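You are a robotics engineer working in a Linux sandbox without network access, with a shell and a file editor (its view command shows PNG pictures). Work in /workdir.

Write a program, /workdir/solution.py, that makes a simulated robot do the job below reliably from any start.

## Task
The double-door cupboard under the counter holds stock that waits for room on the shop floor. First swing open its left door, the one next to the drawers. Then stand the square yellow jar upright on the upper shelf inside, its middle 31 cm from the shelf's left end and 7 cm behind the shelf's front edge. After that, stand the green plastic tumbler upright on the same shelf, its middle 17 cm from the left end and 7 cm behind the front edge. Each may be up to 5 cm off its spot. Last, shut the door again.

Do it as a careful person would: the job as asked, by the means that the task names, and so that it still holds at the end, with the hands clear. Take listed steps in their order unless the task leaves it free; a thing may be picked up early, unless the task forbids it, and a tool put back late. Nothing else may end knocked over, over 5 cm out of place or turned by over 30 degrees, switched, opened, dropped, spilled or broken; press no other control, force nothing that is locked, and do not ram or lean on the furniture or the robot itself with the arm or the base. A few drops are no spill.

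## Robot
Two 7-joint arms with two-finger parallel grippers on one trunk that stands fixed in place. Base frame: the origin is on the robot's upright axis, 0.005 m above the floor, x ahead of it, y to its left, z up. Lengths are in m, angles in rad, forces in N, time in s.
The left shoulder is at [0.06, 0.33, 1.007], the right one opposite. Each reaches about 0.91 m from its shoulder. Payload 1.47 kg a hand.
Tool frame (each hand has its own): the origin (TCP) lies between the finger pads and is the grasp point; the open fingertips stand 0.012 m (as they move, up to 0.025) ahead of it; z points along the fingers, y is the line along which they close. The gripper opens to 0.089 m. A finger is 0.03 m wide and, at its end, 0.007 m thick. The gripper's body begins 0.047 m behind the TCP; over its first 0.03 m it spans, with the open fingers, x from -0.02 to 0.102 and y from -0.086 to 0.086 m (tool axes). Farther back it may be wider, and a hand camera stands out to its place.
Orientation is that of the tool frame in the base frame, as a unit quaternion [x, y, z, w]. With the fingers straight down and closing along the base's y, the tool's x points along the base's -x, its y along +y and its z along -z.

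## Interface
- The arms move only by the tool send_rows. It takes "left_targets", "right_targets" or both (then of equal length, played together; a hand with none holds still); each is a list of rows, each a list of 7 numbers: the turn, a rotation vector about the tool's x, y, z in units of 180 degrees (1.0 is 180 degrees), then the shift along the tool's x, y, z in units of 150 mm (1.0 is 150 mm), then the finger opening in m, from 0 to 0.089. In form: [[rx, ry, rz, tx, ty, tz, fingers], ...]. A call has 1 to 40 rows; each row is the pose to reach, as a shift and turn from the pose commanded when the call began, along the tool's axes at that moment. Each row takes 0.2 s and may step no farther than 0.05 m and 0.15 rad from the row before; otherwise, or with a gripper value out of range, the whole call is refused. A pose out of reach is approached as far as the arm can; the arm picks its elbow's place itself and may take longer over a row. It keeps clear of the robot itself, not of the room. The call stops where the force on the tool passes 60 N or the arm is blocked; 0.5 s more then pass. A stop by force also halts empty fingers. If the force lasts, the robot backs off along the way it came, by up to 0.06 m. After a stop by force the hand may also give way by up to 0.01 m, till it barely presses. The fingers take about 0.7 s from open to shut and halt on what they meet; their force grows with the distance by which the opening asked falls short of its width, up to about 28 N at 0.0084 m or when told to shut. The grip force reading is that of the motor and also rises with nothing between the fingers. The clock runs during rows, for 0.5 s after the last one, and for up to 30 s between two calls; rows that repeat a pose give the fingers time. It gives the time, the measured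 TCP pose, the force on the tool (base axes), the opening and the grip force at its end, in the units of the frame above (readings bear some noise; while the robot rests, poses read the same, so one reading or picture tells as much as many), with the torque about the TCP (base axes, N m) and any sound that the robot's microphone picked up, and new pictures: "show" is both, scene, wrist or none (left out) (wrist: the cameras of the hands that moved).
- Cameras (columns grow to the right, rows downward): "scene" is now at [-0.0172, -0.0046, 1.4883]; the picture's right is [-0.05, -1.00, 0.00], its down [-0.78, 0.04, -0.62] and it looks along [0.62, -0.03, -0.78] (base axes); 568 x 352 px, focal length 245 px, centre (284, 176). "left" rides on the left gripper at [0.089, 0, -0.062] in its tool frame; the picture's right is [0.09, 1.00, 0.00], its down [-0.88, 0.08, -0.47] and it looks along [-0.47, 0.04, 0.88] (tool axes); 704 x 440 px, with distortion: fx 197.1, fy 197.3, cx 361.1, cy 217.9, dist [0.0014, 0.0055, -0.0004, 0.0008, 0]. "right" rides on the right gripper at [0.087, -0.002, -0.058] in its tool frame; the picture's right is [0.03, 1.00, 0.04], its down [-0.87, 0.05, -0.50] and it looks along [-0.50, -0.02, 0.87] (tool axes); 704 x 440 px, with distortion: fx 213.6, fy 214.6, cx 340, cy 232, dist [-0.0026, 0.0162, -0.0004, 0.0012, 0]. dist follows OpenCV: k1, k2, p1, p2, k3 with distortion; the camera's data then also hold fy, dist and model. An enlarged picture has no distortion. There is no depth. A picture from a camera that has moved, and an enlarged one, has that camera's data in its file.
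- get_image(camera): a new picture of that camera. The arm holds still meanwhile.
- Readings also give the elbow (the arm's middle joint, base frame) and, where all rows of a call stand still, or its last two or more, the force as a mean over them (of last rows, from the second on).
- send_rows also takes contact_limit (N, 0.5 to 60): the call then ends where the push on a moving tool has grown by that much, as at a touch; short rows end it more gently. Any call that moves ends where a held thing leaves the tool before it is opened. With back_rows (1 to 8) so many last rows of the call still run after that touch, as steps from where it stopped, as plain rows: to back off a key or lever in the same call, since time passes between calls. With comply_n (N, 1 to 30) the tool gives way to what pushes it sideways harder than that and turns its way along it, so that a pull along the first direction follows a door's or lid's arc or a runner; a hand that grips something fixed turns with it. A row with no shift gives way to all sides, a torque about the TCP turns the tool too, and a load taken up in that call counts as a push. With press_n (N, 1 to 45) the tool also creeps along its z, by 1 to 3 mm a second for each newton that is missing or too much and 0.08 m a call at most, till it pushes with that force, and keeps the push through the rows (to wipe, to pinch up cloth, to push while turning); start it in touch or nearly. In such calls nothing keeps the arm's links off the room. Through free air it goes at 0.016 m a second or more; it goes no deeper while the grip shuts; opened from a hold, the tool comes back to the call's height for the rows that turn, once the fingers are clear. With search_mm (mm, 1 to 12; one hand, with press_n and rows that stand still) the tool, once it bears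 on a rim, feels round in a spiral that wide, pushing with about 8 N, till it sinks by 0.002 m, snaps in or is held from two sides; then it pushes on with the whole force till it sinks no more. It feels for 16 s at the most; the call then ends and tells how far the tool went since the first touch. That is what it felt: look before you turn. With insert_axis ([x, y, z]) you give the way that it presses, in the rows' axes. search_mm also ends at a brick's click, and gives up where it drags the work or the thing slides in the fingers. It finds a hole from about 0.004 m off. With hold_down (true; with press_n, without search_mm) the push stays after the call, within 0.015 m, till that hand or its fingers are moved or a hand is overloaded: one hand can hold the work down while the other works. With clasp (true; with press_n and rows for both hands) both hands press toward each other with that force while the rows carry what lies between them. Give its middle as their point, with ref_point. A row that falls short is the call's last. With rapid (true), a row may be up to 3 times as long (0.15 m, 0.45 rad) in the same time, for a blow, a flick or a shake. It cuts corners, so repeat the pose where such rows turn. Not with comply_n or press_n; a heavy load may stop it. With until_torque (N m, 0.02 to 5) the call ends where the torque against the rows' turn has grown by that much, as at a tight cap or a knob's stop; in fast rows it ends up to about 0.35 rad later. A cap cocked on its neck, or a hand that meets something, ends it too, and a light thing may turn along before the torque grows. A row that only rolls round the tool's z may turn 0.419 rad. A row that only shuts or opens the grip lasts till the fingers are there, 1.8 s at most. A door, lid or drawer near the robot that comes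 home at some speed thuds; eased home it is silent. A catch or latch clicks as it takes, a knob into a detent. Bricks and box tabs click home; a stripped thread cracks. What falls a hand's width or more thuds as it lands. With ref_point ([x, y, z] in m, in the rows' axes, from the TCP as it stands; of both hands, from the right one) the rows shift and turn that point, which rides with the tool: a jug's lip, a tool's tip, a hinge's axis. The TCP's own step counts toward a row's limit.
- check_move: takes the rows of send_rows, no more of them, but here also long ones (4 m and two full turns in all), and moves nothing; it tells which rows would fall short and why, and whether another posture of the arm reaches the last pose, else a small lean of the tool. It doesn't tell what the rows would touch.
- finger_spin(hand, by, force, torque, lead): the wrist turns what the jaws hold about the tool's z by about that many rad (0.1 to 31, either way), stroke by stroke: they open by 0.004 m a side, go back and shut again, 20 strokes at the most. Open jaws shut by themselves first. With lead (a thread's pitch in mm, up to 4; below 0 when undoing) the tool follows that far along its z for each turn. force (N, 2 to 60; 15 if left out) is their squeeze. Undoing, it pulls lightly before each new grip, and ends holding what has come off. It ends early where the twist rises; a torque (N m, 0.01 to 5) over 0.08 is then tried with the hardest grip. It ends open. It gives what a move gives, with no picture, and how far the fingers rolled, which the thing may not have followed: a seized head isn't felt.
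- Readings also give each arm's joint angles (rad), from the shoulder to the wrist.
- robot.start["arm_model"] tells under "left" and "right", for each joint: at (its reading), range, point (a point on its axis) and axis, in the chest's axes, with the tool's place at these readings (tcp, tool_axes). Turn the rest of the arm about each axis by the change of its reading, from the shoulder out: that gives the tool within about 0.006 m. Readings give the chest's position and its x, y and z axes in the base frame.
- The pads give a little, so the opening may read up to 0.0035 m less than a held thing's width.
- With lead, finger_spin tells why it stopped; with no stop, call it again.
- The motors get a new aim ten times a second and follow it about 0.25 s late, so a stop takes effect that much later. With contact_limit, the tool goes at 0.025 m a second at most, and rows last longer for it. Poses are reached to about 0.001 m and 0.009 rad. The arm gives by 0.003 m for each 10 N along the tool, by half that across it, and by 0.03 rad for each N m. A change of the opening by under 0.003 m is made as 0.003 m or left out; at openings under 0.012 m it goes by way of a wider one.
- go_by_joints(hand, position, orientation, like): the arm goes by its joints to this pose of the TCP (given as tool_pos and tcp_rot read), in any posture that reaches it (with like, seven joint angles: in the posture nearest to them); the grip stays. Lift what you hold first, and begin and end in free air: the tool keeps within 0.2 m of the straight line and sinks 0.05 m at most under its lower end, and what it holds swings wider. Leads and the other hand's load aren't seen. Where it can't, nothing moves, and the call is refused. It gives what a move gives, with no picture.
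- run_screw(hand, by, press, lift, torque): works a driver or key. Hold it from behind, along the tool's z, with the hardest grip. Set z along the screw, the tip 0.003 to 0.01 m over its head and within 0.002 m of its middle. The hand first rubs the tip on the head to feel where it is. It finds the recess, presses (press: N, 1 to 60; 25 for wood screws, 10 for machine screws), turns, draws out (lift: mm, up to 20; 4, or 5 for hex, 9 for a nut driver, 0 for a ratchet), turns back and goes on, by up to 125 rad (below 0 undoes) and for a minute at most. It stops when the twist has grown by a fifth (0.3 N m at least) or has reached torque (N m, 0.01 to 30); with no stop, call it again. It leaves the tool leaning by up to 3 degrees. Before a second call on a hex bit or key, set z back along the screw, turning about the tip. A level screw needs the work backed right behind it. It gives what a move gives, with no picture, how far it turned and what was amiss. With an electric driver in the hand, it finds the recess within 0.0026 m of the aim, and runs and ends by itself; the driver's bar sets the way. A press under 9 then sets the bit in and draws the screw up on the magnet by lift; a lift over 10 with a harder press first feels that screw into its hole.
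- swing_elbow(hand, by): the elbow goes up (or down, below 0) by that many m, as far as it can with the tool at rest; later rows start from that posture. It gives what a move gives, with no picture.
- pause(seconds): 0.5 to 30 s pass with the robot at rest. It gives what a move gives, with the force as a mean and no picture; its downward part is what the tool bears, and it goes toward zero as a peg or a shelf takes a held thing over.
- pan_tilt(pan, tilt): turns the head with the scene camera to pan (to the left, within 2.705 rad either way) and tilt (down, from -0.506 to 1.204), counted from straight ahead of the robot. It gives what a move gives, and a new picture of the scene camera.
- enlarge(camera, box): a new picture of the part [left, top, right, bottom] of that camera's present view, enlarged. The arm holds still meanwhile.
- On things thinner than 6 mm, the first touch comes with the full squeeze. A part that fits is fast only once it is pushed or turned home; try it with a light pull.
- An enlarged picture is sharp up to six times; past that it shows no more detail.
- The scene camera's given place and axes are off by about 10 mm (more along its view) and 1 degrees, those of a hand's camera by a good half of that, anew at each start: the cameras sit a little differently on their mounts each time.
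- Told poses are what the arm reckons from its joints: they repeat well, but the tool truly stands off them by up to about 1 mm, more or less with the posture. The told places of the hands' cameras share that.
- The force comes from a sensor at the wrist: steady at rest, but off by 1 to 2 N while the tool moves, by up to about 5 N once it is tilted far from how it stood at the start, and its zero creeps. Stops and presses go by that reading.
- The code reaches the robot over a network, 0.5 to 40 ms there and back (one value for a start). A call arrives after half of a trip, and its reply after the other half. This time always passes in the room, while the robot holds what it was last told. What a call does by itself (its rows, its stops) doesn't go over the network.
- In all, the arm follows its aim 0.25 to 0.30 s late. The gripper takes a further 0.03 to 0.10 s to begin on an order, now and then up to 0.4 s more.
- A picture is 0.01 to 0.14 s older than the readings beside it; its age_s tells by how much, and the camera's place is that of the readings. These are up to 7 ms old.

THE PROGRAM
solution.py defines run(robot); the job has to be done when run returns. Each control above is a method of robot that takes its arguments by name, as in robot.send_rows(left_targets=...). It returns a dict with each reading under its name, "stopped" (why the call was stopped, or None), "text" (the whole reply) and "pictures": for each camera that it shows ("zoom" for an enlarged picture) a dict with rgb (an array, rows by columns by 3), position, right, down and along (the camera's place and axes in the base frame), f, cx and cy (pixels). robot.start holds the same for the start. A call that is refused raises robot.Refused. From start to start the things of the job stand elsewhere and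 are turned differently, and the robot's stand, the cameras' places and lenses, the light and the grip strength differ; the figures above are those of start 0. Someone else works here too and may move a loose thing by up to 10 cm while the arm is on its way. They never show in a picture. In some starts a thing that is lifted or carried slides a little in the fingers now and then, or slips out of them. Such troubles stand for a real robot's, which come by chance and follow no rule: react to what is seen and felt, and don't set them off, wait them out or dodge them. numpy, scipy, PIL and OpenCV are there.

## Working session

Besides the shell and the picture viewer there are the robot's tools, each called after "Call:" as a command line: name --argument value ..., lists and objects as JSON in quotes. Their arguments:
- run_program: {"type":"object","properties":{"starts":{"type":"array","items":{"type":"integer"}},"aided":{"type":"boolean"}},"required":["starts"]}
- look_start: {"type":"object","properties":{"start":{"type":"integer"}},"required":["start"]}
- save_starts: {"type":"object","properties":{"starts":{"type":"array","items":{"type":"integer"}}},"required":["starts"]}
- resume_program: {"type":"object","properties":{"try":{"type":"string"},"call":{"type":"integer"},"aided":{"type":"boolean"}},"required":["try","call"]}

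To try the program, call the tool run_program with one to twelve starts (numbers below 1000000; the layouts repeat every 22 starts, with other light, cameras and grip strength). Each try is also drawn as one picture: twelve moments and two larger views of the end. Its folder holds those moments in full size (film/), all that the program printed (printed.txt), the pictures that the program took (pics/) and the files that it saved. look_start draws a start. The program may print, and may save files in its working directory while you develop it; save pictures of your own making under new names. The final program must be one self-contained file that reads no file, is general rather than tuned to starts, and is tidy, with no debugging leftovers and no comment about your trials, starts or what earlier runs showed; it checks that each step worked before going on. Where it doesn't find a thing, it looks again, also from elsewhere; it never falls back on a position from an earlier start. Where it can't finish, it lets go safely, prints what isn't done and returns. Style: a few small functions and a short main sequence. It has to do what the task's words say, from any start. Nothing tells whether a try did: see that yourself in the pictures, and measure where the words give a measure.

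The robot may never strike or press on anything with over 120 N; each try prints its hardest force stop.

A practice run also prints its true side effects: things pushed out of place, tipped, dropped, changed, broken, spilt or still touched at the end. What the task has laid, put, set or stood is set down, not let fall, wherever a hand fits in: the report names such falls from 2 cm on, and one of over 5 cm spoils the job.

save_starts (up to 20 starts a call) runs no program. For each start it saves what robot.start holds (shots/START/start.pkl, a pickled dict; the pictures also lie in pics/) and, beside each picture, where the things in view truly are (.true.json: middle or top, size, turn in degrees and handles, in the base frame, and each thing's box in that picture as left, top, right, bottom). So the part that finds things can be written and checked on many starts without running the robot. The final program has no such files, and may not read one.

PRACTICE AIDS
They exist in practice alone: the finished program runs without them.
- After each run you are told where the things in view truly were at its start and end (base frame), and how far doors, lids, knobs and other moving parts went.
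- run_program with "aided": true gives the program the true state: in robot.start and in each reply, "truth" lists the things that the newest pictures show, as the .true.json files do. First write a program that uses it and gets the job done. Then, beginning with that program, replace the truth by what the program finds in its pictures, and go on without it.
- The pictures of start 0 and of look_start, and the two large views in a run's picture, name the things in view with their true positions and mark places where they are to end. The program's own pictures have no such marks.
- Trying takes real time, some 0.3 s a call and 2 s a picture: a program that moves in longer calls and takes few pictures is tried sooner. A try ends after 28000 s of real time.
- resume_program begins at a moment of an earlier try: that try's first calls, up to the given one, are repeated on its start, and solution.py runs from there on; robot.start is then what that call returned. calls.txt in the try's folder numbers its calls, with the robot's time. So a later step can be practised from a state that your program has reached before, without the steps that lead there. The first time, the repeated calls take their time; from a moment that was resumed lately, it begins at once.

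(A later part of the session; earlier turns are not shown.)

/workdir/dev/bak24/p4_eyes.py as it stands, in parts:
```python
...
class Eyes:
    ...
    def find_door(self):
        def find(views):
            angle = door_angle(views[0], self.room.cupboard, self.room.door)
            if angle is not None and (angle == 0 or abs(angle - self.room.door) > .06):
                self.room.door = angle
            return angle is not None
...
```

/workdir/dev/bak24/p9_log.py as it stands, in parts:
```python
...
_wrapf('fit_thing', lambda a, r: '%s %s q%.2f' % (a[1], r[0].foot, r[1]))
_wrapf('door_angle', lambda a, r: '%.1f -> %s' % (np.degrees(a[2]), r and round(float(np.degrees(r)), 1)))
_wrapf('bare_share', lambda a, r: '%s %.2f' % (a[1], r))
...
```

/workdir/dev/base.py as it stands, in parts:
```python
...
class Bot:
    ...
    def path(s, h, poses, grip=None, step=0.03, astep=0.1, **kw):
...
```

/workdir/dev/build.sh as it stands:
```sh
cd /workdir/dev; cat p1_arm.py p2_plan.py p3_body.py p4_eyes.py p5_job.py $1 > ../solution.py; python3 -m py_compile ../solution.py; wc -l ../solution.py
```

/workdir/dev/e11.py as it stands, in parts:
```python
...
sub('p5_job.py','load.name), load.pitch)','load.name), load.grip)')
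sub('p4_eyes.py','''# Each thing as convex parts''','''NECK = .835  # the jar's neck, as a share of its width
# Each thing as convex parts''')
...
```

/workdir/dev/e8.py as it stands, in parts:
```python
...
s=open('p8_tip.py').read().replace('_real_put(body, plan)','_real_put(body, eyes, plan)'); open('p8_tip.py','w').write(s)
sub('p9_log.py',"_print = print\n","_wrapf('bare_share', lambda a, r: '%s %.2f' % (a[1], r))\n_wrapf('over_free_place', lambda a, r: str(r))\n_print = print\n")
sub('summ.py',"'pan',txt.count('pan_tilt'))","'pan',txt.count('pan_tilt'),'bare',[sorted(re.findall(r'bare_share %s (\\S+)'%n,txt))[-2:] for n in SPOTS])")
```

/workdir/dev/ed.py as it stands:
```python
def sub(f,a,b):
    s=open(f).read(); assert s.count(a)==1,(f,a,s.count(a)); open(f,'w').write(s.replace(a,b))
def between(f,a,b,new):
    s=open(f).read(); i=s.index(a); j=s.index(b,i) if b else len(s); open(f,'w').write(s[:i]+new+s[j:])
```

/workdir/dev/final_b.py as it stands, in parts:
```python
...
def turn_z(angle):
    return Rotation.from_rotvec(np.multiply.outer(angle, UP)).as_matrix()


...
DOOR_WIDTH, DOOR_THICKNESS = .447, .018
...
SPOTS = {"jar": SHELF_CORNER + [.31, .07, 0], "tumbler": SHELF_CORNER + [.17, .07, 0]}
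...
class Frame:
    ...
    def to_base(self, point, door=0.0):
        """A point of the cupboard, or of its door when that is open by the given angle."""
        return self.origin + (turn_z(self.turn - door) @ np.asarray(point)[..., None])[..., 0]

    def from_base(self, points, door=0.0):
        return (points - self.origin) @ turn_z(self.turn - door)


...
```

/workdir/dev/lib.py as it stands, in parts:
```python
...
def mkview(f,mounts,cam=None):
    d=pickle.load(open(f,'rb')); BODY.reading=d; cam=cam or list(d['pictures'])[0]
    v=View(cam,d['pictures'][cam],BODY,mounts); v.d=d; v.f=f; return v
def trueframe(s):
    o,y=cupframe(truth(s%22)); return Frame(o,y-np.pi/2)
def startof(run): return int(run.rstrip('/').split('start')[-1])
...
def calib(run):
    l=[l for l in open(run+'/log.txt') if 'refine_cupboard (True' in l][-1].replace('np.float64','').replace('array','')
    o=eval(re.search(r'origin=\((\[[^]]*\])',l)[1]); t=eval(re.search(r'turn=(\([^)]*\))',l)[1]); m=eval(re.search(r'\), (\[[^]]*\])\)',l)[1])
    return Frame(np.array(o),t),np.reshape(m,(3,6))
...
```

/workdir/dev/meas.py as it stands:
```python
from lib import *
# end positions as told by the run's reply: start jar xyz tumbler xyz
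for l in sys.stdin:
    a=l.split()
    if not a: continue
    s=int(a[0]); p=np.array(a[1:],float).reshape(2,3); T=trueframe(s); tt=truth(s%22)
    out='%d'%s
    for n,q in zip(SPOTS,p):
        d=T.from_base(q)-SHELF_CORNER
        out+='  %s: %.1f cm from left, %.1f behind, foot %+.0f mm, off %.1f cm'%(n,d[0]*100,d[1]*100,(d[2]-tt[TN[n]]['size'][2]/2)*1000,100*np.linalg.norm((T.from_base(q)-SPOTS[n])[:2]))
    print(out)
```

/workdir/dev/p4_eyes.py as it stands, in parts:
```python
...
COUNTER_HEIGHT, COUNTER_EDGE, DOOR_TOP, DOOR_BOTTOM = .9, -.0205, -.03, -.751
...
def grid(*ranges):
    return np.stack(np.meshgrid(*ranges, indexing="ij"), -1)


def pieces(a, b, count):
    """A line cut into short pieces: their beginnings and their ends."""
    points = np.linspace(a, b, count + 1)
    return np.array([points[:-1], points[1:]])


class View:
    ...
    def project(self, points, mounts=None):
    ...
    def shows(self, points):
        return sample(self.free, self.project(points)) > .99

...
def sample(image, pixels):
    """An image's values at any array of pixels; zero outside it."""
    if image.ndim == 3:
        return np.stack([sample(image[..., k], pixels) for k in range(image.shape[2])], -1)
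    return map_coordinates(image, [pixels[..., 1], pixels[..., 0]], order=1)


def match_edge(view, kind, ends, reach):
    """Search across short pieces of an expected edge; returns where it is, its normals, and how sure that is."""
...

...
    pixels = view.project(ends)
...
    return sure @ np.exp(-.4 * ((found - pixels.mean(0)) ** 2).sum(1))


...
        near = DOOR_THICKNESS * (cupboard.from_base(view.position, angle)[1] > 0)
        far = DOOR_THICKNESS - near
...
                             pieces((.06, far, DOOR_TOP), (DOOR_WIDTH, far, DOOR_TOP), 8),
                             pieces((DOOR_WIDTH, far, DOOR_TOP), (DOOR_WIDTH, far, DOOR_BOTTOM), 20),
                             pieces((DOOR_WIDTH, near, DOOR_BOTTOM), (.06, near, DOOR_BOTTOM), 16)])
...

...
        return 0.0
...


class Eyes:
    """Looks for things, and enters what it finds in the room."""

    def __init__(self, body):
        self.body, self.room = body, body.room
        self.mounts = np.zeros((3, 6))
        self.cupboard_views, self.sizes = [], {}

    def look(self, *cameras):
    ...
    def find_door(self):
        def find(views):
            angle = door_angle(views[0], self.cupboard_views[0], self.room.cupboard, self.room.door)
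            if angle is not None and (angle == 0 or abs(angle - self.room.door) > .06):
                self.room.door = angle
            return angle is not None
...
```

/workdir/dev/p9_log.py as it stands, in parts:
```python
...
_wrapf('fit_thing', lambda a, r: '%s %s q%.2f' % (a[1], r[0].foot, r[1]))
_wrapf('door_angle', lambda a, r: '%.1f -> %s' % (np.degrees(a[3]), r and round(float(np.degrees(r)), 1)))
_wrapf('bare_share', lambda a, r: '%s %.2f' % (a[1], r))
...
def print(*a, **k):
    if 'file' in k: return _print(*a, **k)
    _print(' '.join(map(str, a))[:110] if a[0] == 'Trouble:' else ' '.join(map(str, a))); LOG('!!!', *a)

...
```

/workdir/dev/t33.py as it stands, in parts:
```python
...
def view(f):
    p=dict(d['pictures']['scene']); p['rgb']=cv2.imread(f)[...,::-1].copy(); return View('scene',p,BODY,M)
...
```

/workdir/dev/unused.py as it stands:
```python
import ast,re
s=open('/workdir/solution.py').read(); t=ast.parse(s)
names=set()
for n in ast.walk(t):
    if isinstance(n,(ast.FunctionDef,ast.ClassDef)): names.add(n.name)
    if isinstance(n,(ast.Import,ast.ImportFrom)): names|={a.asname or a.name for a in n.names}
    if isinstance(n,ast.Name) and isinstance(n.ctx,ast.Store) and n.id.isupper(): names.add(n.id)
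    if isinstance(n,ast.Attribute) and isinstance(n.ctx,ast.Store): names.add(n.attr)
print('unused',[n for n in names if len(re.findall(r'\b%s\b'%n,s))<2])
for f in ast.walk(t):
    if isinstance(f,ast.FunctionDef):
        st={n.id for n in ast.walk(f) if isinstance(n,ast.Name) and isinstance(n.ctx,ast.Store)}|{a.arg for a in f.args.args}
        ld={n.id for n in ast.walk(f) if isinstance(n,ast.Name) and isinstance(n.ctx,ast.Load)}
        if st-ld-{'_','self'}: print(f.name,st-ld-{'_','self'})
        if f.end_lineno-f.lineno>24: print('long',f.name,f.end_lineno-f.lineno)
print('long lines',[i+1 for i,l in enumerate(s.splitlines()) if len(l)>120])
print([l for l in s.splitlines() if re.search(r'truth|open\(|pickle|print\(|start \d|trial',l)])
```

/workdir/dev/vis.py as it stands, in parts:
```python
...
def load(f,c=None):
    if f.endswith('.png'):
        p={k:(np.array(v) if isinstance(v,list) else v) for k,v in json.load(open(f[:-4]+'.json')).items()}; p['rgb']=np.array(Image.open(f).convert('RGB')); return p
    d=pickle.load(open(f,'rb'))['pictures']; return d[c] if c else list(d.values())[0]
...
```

```bash
cd /workdir/dev && mkdir -p bak24 && cp p?_*.py bak24/ && python3 - <<'E'
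from ed import *
between('p4_eyes.py','def edge_support(','class Eyes:','''def edge_support(view, ends):
    """How many of an edge's pieces lie on an edge in the picture."""
    pixels = view.project(ends)
    found, _, sure = match_edge(view, "step", pixels, 2)
    return sure @ np.exp(-.4 * ((found - pixels.mean(0)) ** 2).sum(1))


def door_angle(view, shut_view, cupboard, expected):
    """How far the door is open, from how a picture differs from one of the shut cupboard; None if that is unclear."""
    def new_edges(angle):
        near = DOOR_THICKNESS * (cupboard.from_base(view.position, angle)[1] > 0)
        far = DOOR_THICKNESS - near
        outline = np.hstack([pieces((.06, near, DOOR_TOP), (DOOR_WIDTH, near, DOOR_TOP), 8),
                             pieces((.06, far, DOOR_TOP), (DOOR_WIDTH, far, DOOR_TOP), 8),
                             pieces((DOOR_WIDTH, far, DOOR_TOP), (DOOR_WIDTH, far, DOOR_BOTTOM), 20),
                             pieces((DOOR_WIDTH, near, DOOR_BOTTOM), (.06, near, DOOR_BOTTOM), 16)])
        ends = cupboard.to_base(outline, angle)
        return edge_support(view, ends) - edge_support(shut_view, ends)

    face = cupboard.to_base(grid(np.linspace(.03, .43, 14), [0], np.linspace(-.08, -.72, 20)))
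    shown = view.shows(face) & shut_view.shows(face)
    now, before = (sample(each.shade, each.project(face)).mean(-1) for each in (view, shut_view))
    if shown.mean() > .7 and (now - before)[shown].std() < .04:
        return 0.0
    angles = np.radians(np.arange(6, 115, .5))
    scores = np.array([new_edges(angle) for angle in angles]) + 3 * (np.abs(angles - expected) < .06)
    return angles[scores.argmax()] if scores.max() > 11 else None


''')
sub('p4_eyes.py','door_angle(views[0], self.room.cupboard, self.room.door)','door_angle(views[0], self.cupboard_views[0], self.room.cupboard, self.room.door)')
sub('p9_log.py',"np.degrees(a[2]), r and","np.degrees(a[3]), r and")
E
cat > t38.py <<'E'
from lib import *
runs=[r for r in sorted(glob.glob('/workdir/runs/0*_start*')) if os.path.exists(r+'/log.txt') and 'refine_cupboard (True' in open(r+'/log.txt').read() and glob.glob(r+'/v*scene.pkl')]
n=0; worst=0; turned=0
for r in runs[::-1][int(sys.argv[1])::2]:
    C,M=calib(r); ref=None; seen=[]
    for f in sorted(glob.glob(r+'/v*scene.pkl')):
        d=pickle.load(open(f,'rb')); t=[t['now'] for t in d.get('truth',[]) if t['name']=='left double base unit door']
        if not t: continue
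        key=(round(t[0]),round(d['pictures']['scene']['along'][1],1))
        if seen and seen[-2:]==[key,key] or seen.count(key)>5: continue
        seen.append(key); v=mkview(f,M)
        if ref is None:
            if abs(t[0])>1: break
            ref=v; continue
        a=door_angle(v,ref,C,0); n+=1; tu=np.abs(v.axes-ref.axes).max()>.05; turned+=tu
        if a is None or abs(np.degrees(a)-t[0])>2.5: print(f[14:],t[0],a and np.degrees(a),'turned' if tu else '',flush=True)
        else: worst=max(worst,abs(np.degrees(a)-t[0]))
print(n,'pictures',turned,'turned; worst of the good',worst)
if sys.argv[1]=='0':
    import t33
    P=sorted(glob.glob('../runs/029_start22021/pics/*scene.png')); ref=t33.view(P[1])
    print(*[(lambda a: a and '%.0f'%np.degrees(a))(door_angle(t33.view(f),ref,t33.C,0)) for f in P[2:]])
E
(timeout 560 python3 t38.py 1 > a.txt 2>&1 &); timeout 560 python3 t38.py 0; sleep 15; cat a.txt
```

```text
022_start96/v037_scene.pkl 90.0 86.5 
022_start96/v039_scene.pkl 90.0 86.5 
020_start70/v149_scene.pkl 90.6 88.0 
347 pictures 32 turned; worst of the good 2.0999999999999943
0.0 0.0 45 75 75 75 75 75 75 76 76 76 76 76 76 76 76 76 76 76 76 76 76 76 76 76 76 76 76 76 76 76 76 91 91 91 91 91 91 91 91 91 91 91 91 91 91 91 91 91 91 91 91 91 91 91
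017_start52/v038_scene.pkl 89.9 87.0 
320 pictures 20 turned; worst of the good 2.4000000000000057
```

```bash
cd /workdir/dev && sh build.sh && python3 unused.py && cp ../solution.py final_c.py && md5sum ../solution.py
```

```text
1304 ../solution.py
unused ['run']
long route 33
long lines []
['            print("Trouble:", trouble)', '        print("Not done:", "; ".join(title for title, _ in steps))']
9e55d13dcc286eb619fbe3eca1fa36a2  ../solution.py
```

Call:
run_program --starts '[451,452,453,454,455,456,457,458,459,460,461]'

```text
start 451: the program ran to its end; ended at 263 s after 177 calls; force stops 0; side effects: none; picture: runs/032_start451/film.png
truly, at the start (base frame, m): left double base unit door middle [0.624, -0.203, 0.511], turned to 0.0 degrees (shut 0.0, open 108.0); square jar middle [0.617, -0.477, 0.956], turned 153.0 degrees; plastic tumbler middle [0.766, -0.173, 0.958], turned 92.0 degrees
truly, at the end (base frame, m): left double base unit door middle [0.624, -0.203, 0.511], turned to -0.0 degrees (shut 0.0, open 108.0); square jar middle [0.629, -0.348, 0.576], turned 49.0 degrees; top double base unit shelf top [0.698, -0.561, 0.52], turned -130.0 degrees; plastic tumbler middle [0.719, -0.241, 0.578], turned 24.0 degrees
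truly, parts that move: left double base unit door turns from 0 (shut) to 108 (open) degrees: 0 at the start, 0 to 89.8 on the way, -0 at the end; right double base unit door turns from 0 (shut) to 108 (open) degrees: 0 at the start, 0 to 0 on the way, 0 at the end; shop scale tare button slides from 0 (shut) to 2 (open) mm: -0 at the start, -0 to -0 on the way, -0 at the end

start 452: the program ran to its end; ended at 377 s after 218 calls; force stops 0; side effects: none; picture: runs/032_start452/film.png
truly, at the start (base frame, m): left double base unit door middle [0.54, -0.459, 0.519], turned to 0.0 degrees (shut 0.0, open 108.0); square jar middle [0.507, -0.808, 0.965], turned 130.0 degrees; plastic tumbler middle [0.663, -0.679, 0.96], turned 22.0 degrees
truly, at the end (base frame, m): left double base unit door middle [0.54, -0.459, 0.519], turned to -0.0 degrees (shut 0.0, open 108.0); square jar middle [0.545, -0.601, 0.585], turned 128.0 degrees; top double base unit shelf top [0.621, -0.815, 0.528], turned -129.0 degrees
truly, parts that move: left double base unit door turns from 0 (shut) to 108 (open) degrees: 0 at the start, 0 to 90.6 on the way, -0 at the end; right double base unit door turns from 0 (shut) to 108 (open) degrees: 0 at the start, 0 to 0 on the way, 0 at the end; shop scale tare button slides from 0 (shut) to 2 (open) mm: -0 at the start, -0 to -0 on the way, -0 at the end
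Trouble: stopped in row 3 (right hand): the held thing left the tool; the commanded pose is now the measured one
Trouble: the jar has left the fingers

start 453: the program ran to its end; ended at 440 s after 278 calls; force stops 0; side effects: none; picture: runs/032_start453/film.png
truly, at the start (base frame, m): left double base unit door middle [0.713, -0.15, 0.512], turned to 0.0 degrees (shut 0.0, open 108.0); square jar middle [0.536, -0.522, 0.964], turned -47.0 degrees; plastic tumbler middle [0.661, -0.296, 0.955], turned 27.0 degrees
truly, at the end (base frame, m): left double base unit door middle [0.713, -0.15, 0.512], turned to -0.0 degrees (shut 0.0, open 108.0); square jar middle [0.708, -0.29, 0.584], turned -143.0 degrees; top double base unit shelf top [0.769, -0.511, 0.522], turned -133.0 degrees; plastic tumbler middle [0.806, -0.192, 0.575], turned -11.0 degrees
truly, parts that move: left double base unit door turns from 0 (shut) to 108 (open) degrees: 0 at the start, 0 to 90 on the way, -0 at the end; right double base unit door turns from 0 (shut) to 108 (open) degrees: 0 at the start, 0 to 0 on the way, 0 at the end; shop scale tare button slides from 0 (shut) to 2 (open) mm: -0 at the start, -0 to -0 on the way, -0 at the end
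Trouble: the jar has slipped
Trouble: the jar has slipped

start 454: the program ran to its end; ended at 255 s after 160 calls; force stops 0; side effects: none; picture: runs/032_start454/film.png
truly, at the start (base frame, m): left double base unit door middle [0.644, 0.011, 0.508], turned to 0.0 degrees (shut 0.0, open 108.0); square jar middle [0.734, -0.334, 0.956], turned -137.0 degrees; plastic tumbler middle [0.775, 0.156, 0.954], turned 13.0 degrees
truly, at the end (base frame, m): left double base unit door middle [0.644, 0.011, 0.508], turned to -0.0 degrees (shut 0.0, open 108.0); square jar middle [0.735, -0.1, 0.576], turned -176.0 degrees; top double base unit shelf top [0.924, -0.224, 0.518], turned -92.0 degrees; plastic tumbler middle [0.742, 0.039, 0.574], turned 19.0 degrees
truly, parts that move: left double base unit door turns from 0 (shut) to 108 (open) degrees: 0 at the start, 0 to 89.8 on the way, -0 at the end; right double base unit door turns from 0 (shut) to 108 (open) degrees: 0 at the start, 0 to 0 on the way, 0 at the end; shop scale tare button slides from 0 (shut) to 2 (open) mm: -0 at the start, -0 to -0 on the way, -0 at the end; top drawer slides from 0 (shut) to 475 (open) mm: 0 at the start, 0 to 0 on the way, 0 at the end

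start 455: the program ran to its end; ended at 292 s after 210 calls; force stops 0; side effects: none; picture: runs/032_start455/film.png
truly, at the start (base frame, m): left double base unit door middle [0.672, -0.036, 0.507], turned to 0.0 degrees (shut 0.0, open 108.0); square jar middle [0.662, -0.284, 0.954], turned 105.0 degrees; plastic tumbler middle [0.796, -0.147, 0.95], turned 31.0 degrees
truly, at the end (base frame, m): left double base unit door middle [0.672, -0.036, 0.507], turned to -0.0 degrees (shut 0.0, open 108.0); square jar middle [0.679, -0.18, 0.574], turned 123.0 degrees; top double base unit shelf top [0.751, -0.393, 0.516], turned -130.0 degrees; plastic tumbler middle [0.768, -0.072, 0.57], turned -12.0 degrees; shop scale tare button middle [0.52, -0.643, 0.96], slid to -0.0 (shut 0.0, open 0.002)
truly, parts that move: left double base unit door turns from 0 (shut) to 108 (open) degrees: 0 at the start, 0 to 90.2 on the way, -0 at the end; shop scale tare button slides from 0 (shut) to 2 (open) mm: -0 at the start, -0 to -0 on the way, -0 at the end; right double base unit door turns from 0 (shut) to 108 (open) degrees: 0 at the start, 0 to 0 on the way, 0 at the end

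start 456: the program ran to its end; ended at 304 s after 193 calls; force stops 0; side effects: none; picture: runs/032_start456/film.png
truly, at the start (base frame, m): left double base unit door middle [0.659, -0.027, 0.502], turned to 0.0 degrees (shut 0.0, open 108.0); square jar middle [0.692, -0.341, 0.948], turned -51.0 degrees; plastic tumbler middle [0.681, -0.112, 0.95], turned 20.0 degrees
truly, at the end (base frame, m): left double base unit door middle [0.659, -0.027, 0.502], turned to -0.0 degrees (shut 0.0, open 108.0); square jar middle [0.745, -0.141, 0.568], turned -88.0 degrees; plastic tumbler middle [0.757, -0.001, 0.57], turned -14.0 degrees
truly, parts that move: left double base unit door turns from 0 (shut) to 108 (open) degrees: 0 at the start, 0 to 90 on the way, -0 at the end; right double base unit door turns from 0 (shut) to 108 (open) degrees: 0 at the start, 0 to 0 on the way, 0 at the end; shop scale tare button slides from 0 (shut) to 2 (open) mm: -0 at the start, -0 to -0 on the way, -0 at the end
Trouble: the jar is no longer where it was

start 457: the program ran to its end; ended at 273 s after 187 calls; force stops 0; side effects: none; picture: runs/032_start457/film.png
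truly, at the start (base frame, m): left double base unit door middle [0.597, -0.266, 0.501], turned to 0.0 degrees (shut 0.0, open 108.0); square jar middle [0.427, -0.482, 0.949], turned -115.0 degrees; plastic tumbler middle [0.741, -0.162, 0.942], turned -62.0 degrees
truly, at the end (base frame, m): left double base unit door middle [0.597, -0.266, 0.501], turned to -0.0 degrees (shut 0.0, open 108.0); square jar middle [0.585, -0.407, 0.569], turned 130.0 degrees; top double base unit shelf top [0.633, -0.629, 0.511], turned -136.0 degrees; plastic tumbler middle [0.687, -0.311, 0.562], turned -136.0 degrees
truly, parts that move: left double base unit door turns from 0 (shut) to 108 (open) degrees: 0 at the start, 0 to 89.9 on the way, -0 at the end; right double base unit door turns from 0 (shut) to 108 (open) degrees: 0 at the start, 0 to 0 on the way, 0 at the end; shop scale tare button slides from 0 (shut) to 2 (open) mm: -0 at the start, -0 to -0 on the way, -0 at the end; top drawer slides from 0 (shut) to 475 (open) mm: 0 at the start, 0 to 0 on the way, 0 at the end

start 458: the program ran to its end; ended at 301 s after 180 calls; force stops 0; side effects: none; picture: runs/032_start458/film.png
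truly, at the start (base frame, m): left double base unit door middle [0.58, 0.161, 0.513], turned to 0.0 degrees (shut 0.0, open 108.0); square jar middle [0.714, -0.235, 0.963], turned 165.0 degrees; plastic tumbler middle [0.785, 0.022, 0.961], turned 86.0 degrees
truly, at the end (base frame, m): left double base unit door middle [0.58, 0.161, 0.513], turned to -0.0 degrees (shut 0.0, open 108.0); square jar middle [0.668, 0.048, 0.583], turned 177.0 degrees; plastic tumbler middle [0.666, 0.189, 0.581], turned 62.0 degrees
truly, parts that move: left double base unit door turns from 0 (shut) to 108 (open) degrees: 0 at the start, 0 to 59.5 on the way, -0 at the end; right double base unit door turns from 0 (shut) to 108 (open) degrees: 0 at the start, 0 to 0 on the way, 0 at the end; shop scale tare button slides from 0 (shut) to 2 (open) mm: -0 at the start, -0 to -0 on the way, -0 at the end
Trouble: the tumbler is no longer where it was

start 459: the program ran to its end; ended at 293 s after 192 calls; force stops 0; side effects: none; picture: runs/032_start459/film.png
truly, at the start (base frame, m): left double base unit door middle [0.694, -0.066, 0.51], turned to 0.0 degrees (shut 0.0, open 108.0); square jar middle [0.785, -0.395, 0.955], turned -41.0 degrees; plastic tumbler middle [0.828, 0.065, 0.956], turned 87.0 degrees
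truly, at the end (base frame, m): left double base unit door middle [0.694, -0.066, 0.51], turned to -0.0 degrees (shut 0.0, open 108.0); square jar middle [0.795, -0.166, 0.575], turned -82.0 degrees; plastic tumbler middle [0.787, -0.027, 0.576], turned 48.0 degrees
truly, parts that move: left double base unit door turns from 0 (shut) to 108 (open) degrees: 0 at the start, 0 to 90 on the way, -0 at the end; right double base unit door turns from 0 (shut) to 108 (open) degrees: 0 at the start, 0 to 0 on the way, 0 at the end; shop scale tare button slides from 0 (shut) to 2 (open) mm: -0 at the start, -0 to -0 on the way, -0 at the end
Trouble: the jar is no longer where it was

start 460: the program ran to its end; ended at 253 s after 155 calls; force stops 0; side effects: none; picture: runs/032_start460/film.png
truly, at the start (base frame, m): left double base unit door middle [0.618, 0.377, 0.511], turned to 0.0 degrees (shut 0.0, open 108.0); square jar middle [0.813, 0.112, 0.958], turned -124.0 degrees; plastic tumbler middle [0.915, 0.259, 0.957], turned -99.0 degrees
truly, at the end (base frame, m): left double base unit door middle [0.618, 0.377, 0.511], turned to -0.0 degrees (shut 0.0, open 108.0); square jar middle [0.724, 0.277, 0.578], turned -86.0 degrees; top double base unit shelf top [0.921, 0.174, 0.521], turned -86.0 degrees; plastic tumbler middle [0.712, 0.415, 0.577], turned -82.0 degrees
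truly, parts that move: left double base unit door turns from 0 (shut) to 108 (open) degrees: 0 at the start, 0 to 69.4 on the way, -0 at the end; right double base unit door turns from 0 (shut) to 108 (open) degrees: 0 at the start, 0 to 0 on the way, 0 at the end; shop scale tare button slides from 0 (shut) to 2 (open) mm: -0 at the start, -0 to -0 on the way, -0 at the end

start 461: the program ran to its end; ended at 275 s after 164 calls; force stops 0; side effects: none; picture: runs/032_start461/film.png
truly, at the start (base frame, m): left double base unit door middle [0.628, 0.192, 0.507], turned to 0.0 degrees (shut 0.0, open 108.0); square jar middle [0.86, -0.031, 0.957], turned 93.0 degrees; plastic tumbler middle [0.765, 0.39, 0.955], turned -26.0 degrees
truly, at the end (base frame, m): left double base unit door middle [0.628, 0.192, 0.507], turned to -0.0 degrees (shut 0.0, open 108.0); square jar middle [0.724, 0.086, 0.577], turned 73.0 degrees; top double base unit shelf top [0.917, -0.031, 0.517], turned -90.0 degrees; plastic tumbler middle [0.721, 0.224, 0.575], turned -28.0 degrees
truly, parts that move: left double base unit door turns from 0 (shut) to 108 (open) degrees: 0 at the start, 0 to 76 on the way, -0 at the end; right double base unit door turns from 0 (shut) to 108 (open) degrees: 0 at the start, 0 to 0 on the way, 0 at the end; shop scale tare button slides from 0 (shut) to 2 (open) mm: -0 at the start, -0 to -0 on the way, -0 at the end; top drawer slides from 0 (shut) to 475 (open) mm: 0 at the start, 0 to 0 on the way, 0 at the end
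```

```bash
cd /workdir/dev && python3 meas.py <<'E'
451 0.629 -0.348 0.576 0.719 -0.241 0.578
453 0.708 -0.29 0.584 0.806 -0.192 0.575
454 0.735 -0.1 0.576 0.742 0.039 0.574
455 0.679 -0.18 0.574 0.768 -0.072 0.57
456 0.745 -0.141 0.568 0.757 -0.001 0.57
457 0.585 -0.407 0.569 0.687 -0.311 0.562
458 0.668 0.048 0.583 0.666 0.189 0.581
459 0.795 -0.166 0.575 0.787 -0.027 0.576
460 0.724 0.277 0.578 0.712 0.415 0.577
461 0.724 0.086 0.577 0.721 0.224 0.575
E
cat > t39.py <<'E'
"""last hand picture and the head picture before shutting, with the true spots (5 cm circles) drawn"""
from lib import *
rows=[]
for run in sys.argv[1:]:
    r='/workdir/runs/'+run; T=trueframe(startof(r)); P=sorted(glob.glob(r+'/pics/*.png')); k=max(i for i,f in enumerate(P) if 'scene' not in f); ims=[]
    for f in (P[k],P[k+1]):
        im=np.uint8(np.clip(cv2.imread(f)*1.4,0,255)); j=json.load(open(f[:-3]+'json')); R=np.array([j[x] for x in ('right','down','along')])
        K=np.array([[j['f'],0,j['cx']],[0,j.get('fy',j['f']),j['cy']],[0,0,1]])
        for n in SPOTS:
            c=T.to_base(SPOTS[n]+.05*turn_z(np.arange(30)*np.pi/15)[:,:,0])
            for p in cv2.projectPoints((c-j['position'])@R.T,np.zeros(3),np.zeros(3),K,np.array(j.get('dist',[0]*5),float))[0][:,0]: cv2.circle(im,tuple(np.int32(p.round()).tolist()),1 if 'scene' not in f else 0,(0,0,255),-1)
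        ims.append(cv2.resize(im,(640,400)))
    rows.append(np.hstack(ims))
cv2.imwrite('m.png',np.vstack(rows))
E
python3 t39.py 032_start452
```

```text
451  jar: 30.9 cm from left, 7.3 behind, foot -0 mm, off 0.3 cm  tumbler: 17.0 cm from left, 7.2 behind, foot -0 mm, off 0.2 cm
453  jar: 30.9 cm from left, 6.7 behind, foot +1 mm, off 0.3 cm  tumbler: 17.0 cm from left, 7.1 behind, foot +0 mm, off 0.1 cm
454  jar: 31.1 cm from left, 7.0 behind, foot -1 mm, off 0.1 cm  tumbler: 17.2 cm from left, 7.1 behind, foot -1 mm, off 0.3 cm
455  jar: 31.0 cm from left, 7.2 behind, foot -0 mm, off 0.2 cm  tumbler: 17.0 cm from left, 7.1 behind, foot -0 mm, off 0.1 cm
456  jar: 30.9 cm from left, 7.0 behind, foot -0 mm, off 0.1 cm  tumbler: 16.9 cm from left, 7.0 behind, foot -1 mm, off 0.1 cm
457  jar: 30.9 cm from left, 6.9 behind, foot -0 mm, off 0.1 cm  tumbler: 16.9 cm from left, 6.9 behind, foot +0 mm, off 0.1 cm
458  jar: 31.0 cm from left, 7.1 behind, foot -0 mm, off 0.1 cm  tumbler: 16.9 cm from left, 5.9 behind, foot -1 mm, off 1.1 cm
459  jar: 30.9 cm from left, 7.0 behind, foot -0 mm, off 0.1 cm  tumbler: 17.0 cm from left, 7.1 behind, foot -0 mm, off 0.1 cm
460  jar: 31.0 cm from left, 7.4 behind, foot -0 mm, off 0.4 cm  tumbler: 17.2 cm from left, 7.2 behind, foot +0 mm, off 0.3 cm
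461  jar: 30.9 cm from left, 7.1 behind, foot -0 mm, off 0.1 cm  tumbler: 17.1 cm from left, 6.8 behind, foot -0 mm, off 0.3 cm
```

View /workdir/dev/m.png

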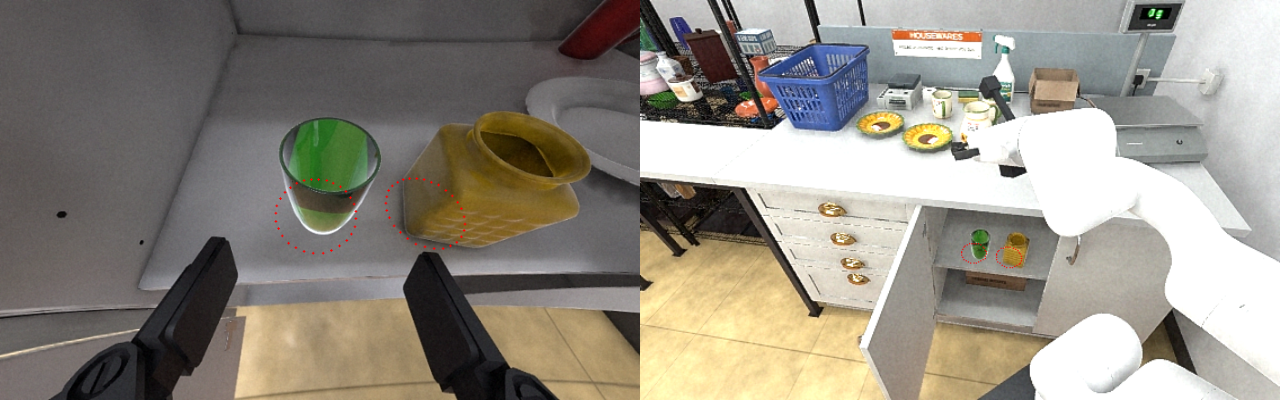

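Call:
run_program --starts '[440,441,442,443,444,445,446,447,448,449,450]'

```text
start 440: the program ran to its end; ended at 307 s after 186 calls; force stops 0; side effects: none; picture: runs/033_start440/film.png
truly, at the start (base frame, m): left double base unit door middle [0.615, -0.09, 0.506], turned to 0.0 degrees (shut 0.0, open 108.0); square jar middle [0.698, -0.315, 0.954], turned -97.0 degrees; plastic tumbler middle [0.695, 0.005, 0.948], turned -4.0 degrees
truly, at the end (base frame, m): left double base unit door middle [0.615, -0.09, 0.506], turned to -0.0 degrees (shut 0.0, open 108.0); square jar middle [0.703, -0.203, 0.574], turned 178.0 degrees; plastic tumbler middle [0.712, -0.064, 0.568], turned -31.0 degrees
truly, parts that move: left double base unit door turns from 0 (shut) to 108 (open) degrees: 0 at the start, 0 to 72.5 on the way, -0 at the end; right double base unit door turns from 0 (shut) to 108 (open) degrees: 0 at the start, 0 to 0 on the way, 0 at the end; shop scale tare button slides from 0 (shut) to 2 (open) mm: -0 at the start, -0 to -0 on the way, -0 at the end
Trouble: the jar is no longer where it was

start 441: the program ran to its end; ended at 278 s after 169 calls; force stops 0; side effects: none; picture: runs/033_start441/film.png
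truly, at the start (base frame, m): left double base unit door middle [0.564, -0.063, 0.516], turned to 0.0 degrees (shut 0.0, open 108.0); square jar middle [0.673, -0.348, 0.964], turned -33.0 degrees; plastic tumbler middle [0.706, -0.002, 0.963], turned -82.0 degrees
truly, at the end (base frame, m): left double base unit door middle [0.564, -0.063, 0.516], turned to -0.0 degrees (shut 0.0, open 108.0); square jar middle [0.571, -0.205, 0.584], turned -41.0 degrees; plastic tumbler middle [0.658, -0.096, 0.583], turned -158.0 degrees; shop scale tare button middle [0.418, -0.683, 0.969], slid to -0.0 (shut 0.0, open 0.002)
truly, parts that move: left double base unit door turns from 0 (shut) to 108 (open) degrees: 0 at the start, 0 to 90.3 on the way, -0 at the end; shop scale tare button slides from 0 (shut) to 2 (open) mm: -0 at the start, -0 to -0 on the way, -0 at the end; right double base unit door turns from 0 (shut) to 108 (open) degrees: 0 at the start, 0 to 0 on the way, 0 at the end

start 442: the program ran to its end; ended at 275 s after 170 calls; force stops 0; side effects: none; picture: runs/033_start442/film.png
truly, at the start (base frame, m): left double base unit door middle [0.634, -0.102, 0.516], turned to 0.0 degrees (shut 0.0, open 108.0); square jar middle [0.758, -0.498, 0.968], turned -121.0 degrees; plastic tumbler middle [0.683, -0.139, 0.965], turned 47.0 degrees
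truly, at the end (base frame, m): left double base unit door middle [0.634, -0.102, 0.516], turned to -0.0 degrees (shut 0.0, open 108.0); square jar middle [0.63, -0.247, 0.588], turned -130.0 degrees; top double base unit shelf top [0.685, -0.464, 0.526], turned -134.0 degrees; plastic tumbler middle [0.728, -0.148, 0.585], turned -20.0 degrees; shop scale tare button middle [0.428, -0.701, 0.97], slid to -0.0 (shut 0.0, open 0.002)
truly, parts that move: left double base unit door turns from 0 (shut) to 108 (open) degrees: 0 at the start, 0 to 90.5 on the way, -0 at the end; shop scale tare button slides from 0 (shut) to 2 (open) mm: -0 at the start, -0 to -0 on the way, -0 at the end; right double base unit door turns from 0 (shut) to 108 (open) degrees: 0 at the start, 0 to 0 on the way, 0 at the end; spray bottle trigger turns from 0 (shut) to 20 (open) degrees: -0 at the start, -0 to -0 on the way, -0 at the end

start 443: the program ran to its end; ended at 278 s after 181 calls; force stops 0; side effects: none; picture: runs/033_start443/film.png
truly, at the start (base frame, m): left double base unit door middle [0.665, -0.261, 0.511], turned to 0.0 degrees (shut 0.0, open 108.0); square jar middle [0.681, -0.632, 0.961], turned 65.0 degrees; plastic tumbler middle [0.735, -0.416, 0.953], turned 169.0 degrees; shop scale tare button middle [0.505, -0.858, 0.965], slid to -0.0 (shut 0.0, open 0.002)
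truly, at the end (base frame, m): left double base unit door middle [0.665, -0.261, 0.511], turned to -0.0 degrees (shut 0.0, open 108.0); square jar middle [0.666, -0.405, 0.581], turned 49.0 degrees; top double base unit shelf top [0.734, -0.62, 0.521], turned -131.0 degrees; plastic tumbler middle [0.76, -0.299, 0.573], turned 131.0 degrees
truly, parts that move: left double base unit door turns from 0 (shut) to 108 (open) degrees: 0 at the start, 0 to 89.9 on the way, -0 at the end; shop scale tare button slides from 0 (shut) to 2 (open) mm: -0 at the start, -0 to -0 on the way, -0 at the end; right double base unit door turns from 0 (shut) to 108 (open) degrees: 0 at the start, 0 to 0 on the way, 0 at the end
Trouble: the tumbler is no longer where it was

start 444: the program ran to its end; ended at 311 s after 210 calls; force stops 0; side effects: none; picture: runs/033_start444/film.png
truly, at the start (base frame, m): left double base unit door middle [0.617, -0.414, 0.517], turned to 0.0 degrees (shut 0.0, open 108.0); square jar middle [0.457, -0.806, 0.969], turned -152.0 degrees; plastic tumbler middle [0.644, -0.548, 0.963], turned -31.0 degrees
truly, at the end (base frame, m): left double base unit door middle [0.617, -0.414, 0.517], turned to -0.0 degrees (shut 0.0, open 108.0); square jar middle [0.601, -0.551, 0.589], turned 132.0 degrees; top double base unit shelf top [0.648, -0.778, 0.527], turned -137.0 degrees; plastic tumbler middle [0.706, -0.463, 0.583], turned -73.0 degrees
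truly, parts that move: left double base unit door turns from 0 (shut) to 108 (open) degrees: 0 at the start, 0 to 93.5 on the way, -0 at the end; right double base unit door turns from 0 (shut) to 108 (open) degrees: 0 at the start, 0 to 0 on the way, 0 at the end; shop scale tare button slides from 0 (shut) to 2 (open) mm: -0 at the start, -0 to -0 on the way, -0 at the end

start 445: the program ran to its end; ended at 271 s after 184 calls; force stops 0; side effects: none; picture: runs/033_start445/film.png
truly, at the start (base frame, m): left double base unit door middle [0.648, -0.224, 0.509], turned to 0.0 degrees (shut 0.0, open 108.0); square jar middle [0.622, -0.502, 0.958], turned -142.0 degrees; plastic tumbler middle [0.797, -0.138, 0.952], turned 119.0 degrees
truly, at the end (base frame, m): left double base unit door middle [0.648, -0.224, 0.509], turned to -0.0 degrees (shut 0.0, open 108.0); square jar middle [0.644, -0.366, 0.578], turned 139.0 degrees; top double base unit shelf top [0.703, -0.585, 0.519], turned -133.0 degrees; plastic tumbler middle [0.739, -0.265, 0.572], turned 55.0 degrees
truly, parts that move: left double base unit door turns from 0 (shut) to 108 (open) degrees: 0 at the start, 0 to 90 on the way, -0 at the end; right double base unit door turns from 0 (shut) to 108 (open) degrees: 0 at the start, 0 to 0 on the way, 0 at the end; shop scale tare button slides from 0 (shut) to 2 (open) mm: -0 at the start, -0 to -0 on the way, -0 at the end; top drawer slides from 0 (shut) to 475 (open) mm: 0 at the start, 0 to 0 on the way, 0 at the end

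start 446: the program ran to its end; ended at 292 s after 181 calls; force stops 0; side effects: none; picture: runs/033_start446/film.png
truly, at the start (base frame, m): left double base unit door middle [0.696, -0.04, 0.513], turned to 0.0 degrees (shut 0.0, open 108.0); square jar middle [0.747, -0.076, 0.966], turned -152.0 degrees; plastic tumbler middle [0.889, 0.029, 0.958], turned -172.0 degrees
truly, at the end (base frame, m): left double base unit door middle [0.696, -0.04, 0.513], turned to -0.0 degrees (shut 0.0, open 108.0); square jar middle [0.803, -0.138, 0.586], turned -173.0 degrees; plastic tumbler middle [0.789, 0.002, 0.578], turned 160.0 degrees
truly, parts that move: left double base unit door turns from 0 (shut) to 108 (open) degrees: 0 at the start, 0 to 89.9 on the way, -0 at the end; right double base unit door turns from 0 (shut) to 108 (open) degrees: 0 at the start, 0 to 0 on the way, 0 at the end
Trouble: the jar is no longer where it was

start 447: the program ran to its end; ended at 268 s after 159 calls; force stops 0; side effects: none; picture: runs/033_start447/film.png
truly, at the start (base frame, m): left double base unit door middle [0.663, 0.183, 0.51], turned to 0.0 degrees (shut 0.0, open 108.0); square jar middle [0.843, -0.2, 0.956], turned -96.0 degrees; plastic tumbler middle [0.673, 0.318, 0.958], turned 32.0 degrees
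truly, at the end (base frame, m): left double base unit door middle [0.663, 0.183, 0.51], turned to -0.0 degrees (shut 0.0, open 108.0); square jar middle [0.755, 0.074, 0.576], turned -88.0 degrees; top double base unit shelf top [0.946, -0.048, 0.519], turned -91.0 degrees; plastic tumbler middle [0.758, 0.214, 0.578], turned 27.0 degrees
truly, parts that move: left double base unit door turns from 0 (shut) to 108 (open) degrees: 0 at the start, 0 to 90 on the way, -0 at the end; right double base unit door turns from 0 (shut) to 108 (open) degrees: 0 at the start, 0 to 0 on the way, 0 at the end; shop scale tare button slides from 0 (shut) to 2 (open) mm: -0 at the start, -0 to -0 on the way, -0 at the end

start 448: the program ran to its end; ended at 251 s after 173 calls; force stops 0; side effects: none; picture: runs/033_start448/film.png
truly, at the start (base frame, m): left double base unit door middle [0.625, -0.239, 0.506], turned to 0.0 degrees (shut 0.0, open 108.0); square jar middle [0.655, -0.555, 0.951], turned -73.0 degrees; plastic tumbler middle [0.767, -0.202, 0.946], turned -100.0 degrees
truly, at the end (base frame, m): left double base unit door middle [0.625, -0.239, 0.506], turned to -0.0 degrees (shut 0.0, open 108.0); square jar middle [0.624, -0.384, 0.571], turned -132.0 degrees; top double base unit shelf top [0.686, -0.6, 0.515], turned -133.0 degrees; plastic tumbler middle [0.718, -0.279, 0.566], turned -161.0 degrees
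truly, parts that move: left double base unit door turns from 0 (shut) to 108 (open) degrees: 0 at the start, 0 to 90.1 on the way, -0 at the end; right double base unit door turns from 0 (shut) to 108 (open) degrees: 0 at the start, 0 to 0 on the way, 0 at the end; shop scale tare button slides from 0 (shut) to 2 (open) mm: -0 at the start, -0 to -0 on the way, -0 at the end

start 449: the program ran to its end; ended at 280 s after 168 calls; force stops 0; side effects: none; picture: runs/033_start449/film.png
truly, at the start (base frame, m): left double base unit door middle [0.68, -0.045, 0.515], turned to 0.0 degrees (shut 0.0, open 108.0); square jar middle [0.88, -0.255, 0.965], turned -103.0 degrees; plastic tumbler middle [0.844, 0.137, 0.96], turned -9.0 degrees
truly, at the end (base frame, m): left double base unit door middle [0.68, -0.045, 0.515], turned to -0.0 degrees (shut 0.0, open 108.0); square jar middle [0.777, -0.15, 0.585], turned -87.0 degrees; top double base unit shelf top [0.974, -0.262, 0.524], turned -88.0 degrees; plastic tumbler middle [0.774, -0.01, 0.58], turned 9.0 degrees
truly, parts that move: left double base unit door turns from 0 (shut) to 108 (open) degrees: 0 at the start, 0 to 89.9 on the way, -0 at the end; right double base unit door turns from 0 (shut) to 108 (open) degrees: 0 at the start, 0 to 0 on the way, 0 at the end; shop scale tare button slides from 0 (shut) to 2 (open) mm: -0 at the start, -0 to -0 on the way, -0 at the end; top drawer slides from 0 (shut) to 475 (open) mm: 0 at the start, 0 to 0 on the way, 0 at the end

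start 450: the program ran to its end; ended at 286 s after 193 calls; force stops 0; side effects: none; picture: runs/033_start450/film.png
truly, at the start (base frame, m): left double base unit door middle [0.722, 0.035, 0.52], turned to 0.0 degrees (shut 0.0, open 108.0); square jar middle [0.794, -0.389, 0.966], turned 134.0 degrees; plastic tumbler middle [0.781, 0.019, 0.969], turned 49.0 degrees
truly, at the end (base frame, m): left double base unit door middle [0.722, 0.035, 0.52], turned to -0.0 degrees (shut 0.0, open 108.0); square jar middle [0.813, -0.075, 0.586], turned 75.0 degrees; top double base unit shelf top [0.998, -0.204, 0.53], turned -93.0 degrees; plastic tumbler middle [0.821, 0.063, 0.589], turned 76.0 degrees
truly, parts that move: left double base unit door turns from 0 (shut) to 108 (open) degrees: 0 at the start, 0 to 89.9 on the way, -0 at the end; right double base unit door turns from 0 (shut) to 108 (open) degrees: 0 at the start, 0 to 0 on the way, 0 at the end; shop scale tare button slides from 0 (shut) to 2 (open) mm: -0 at the start, -0 to -0 on the way, -0 at the end
```

```bash
cd /workdir/dev && python3 meas.py <<'E' | sed 's/ cm from left//g; s/ behind//g'
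440 0.703 -0.203 0.574 0.712 -0.064 0.568
441 0.571 -0.205 0.584 0.658 -0.096 0.583
442 0.63 -0.247 0.588 0.728 -0.148 0.585
443 0.666 -0.405 0.581 0.76 -0.299 0.573
444 0.601 -0.551 0.589 0.706 -0.463 0.583
445 0.644 -0.366 0.578 0.739 -0.265 0.572
446 0.803 -0.138 0.586 0.789 0.002 0.578
447 0.755 0.074 0.576 0.758 0.214 0.578
448 0.624 -0.384 0.571 0.718 -0.279 0.566
449 0.777 -0.15 0.585 0.774 -0.01 0.58
450 0.813 -0.075 0.586 0.821 0.063 0.589
E
python3 - <<'E'
import cv2,numpy as np,glob,os
P=sorted(glob.glob('/workdir/runs/033_start444/pics/*scene.png'))[3:]
ims=[]
for f in P:
    im=cv2.resize(np.uint8(np.clip(cv2.imread(f)[100:352,130:430]*1.3,0,255)),None,fx=1.1,fy=1.1); cv2.putText(im,os.path.basename(f)[:3],(5,20),0,.7,(0,0,255),2); ims.append(im)
ims+=[ims[0]*0]*(-len(ims)%4)
cv2.imwrite('/workdir/dev/m.png',np.vstack([np.hstack(ims[i:i+4]) for i in range(0,len(ims),4)]))
E
```

```text
440  jar: 31.1, 7.0, foot -1 mm, off 0.1 cm  tumbler: 17.2, 7.0, foot -0 mm, off 0.2 cm
441  jar: 31.0, 6.9, foot -0 mm, off 0.1 cm  tumbler: 17.0, 6.9, foot -1 mm, off 0.1 cm
442  jar: 31.0, 7.3, foot +1 mm, off 0.3 cm  tumbler: 17.0, 7.5, foot +1 mm, off 0.5 cm
443  jar: 31.1, 7.1, foot -0 mm, off 0.1 cm  tumbler: 16.9, 7.1, foot -1 mm, off 0.2 cm
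444  jar: 30.8, 6.4, foot +0 mm, off 0.6 cm  tumbler: 17.1, 7.1, foot -0 mm, off 0.1 cm
445  jar: 30.8, 7.0, foot -0 mm, off 0.2 cm  tumbler: 17.0, 6.9, foot -1 mm, off 0.1 cm
446  jar: 31.0, 7.3, foot +0 mm, off 0.3 cm  tumbler: 17.0, 7.2, foot +0 mm, off 0.2 cm
447  jar: 31.0, 7.0, foot -0 mm, off 0.0 cm  tumbler: 17.0, 7.0, foot +0 mm, off 0.1 cm
448  jar: 31.1, 7.2, foot -0 mm, off 0.2 cm  tumbler: 17.0, 7.0, foot -1 mm, off 0.0 cm
449  jar: 31.1, 7.0, foot -1 mm, off 0.1 cm  tumbler: 17.1, 7.1, foot -0 mm, off 0.1 cm
450  jar: 30.9, 7.2, foot -0 mm, off 0.2 cm  tumbler: 17.1, 7.2, foot +0 mm, off 0.2 cm
```

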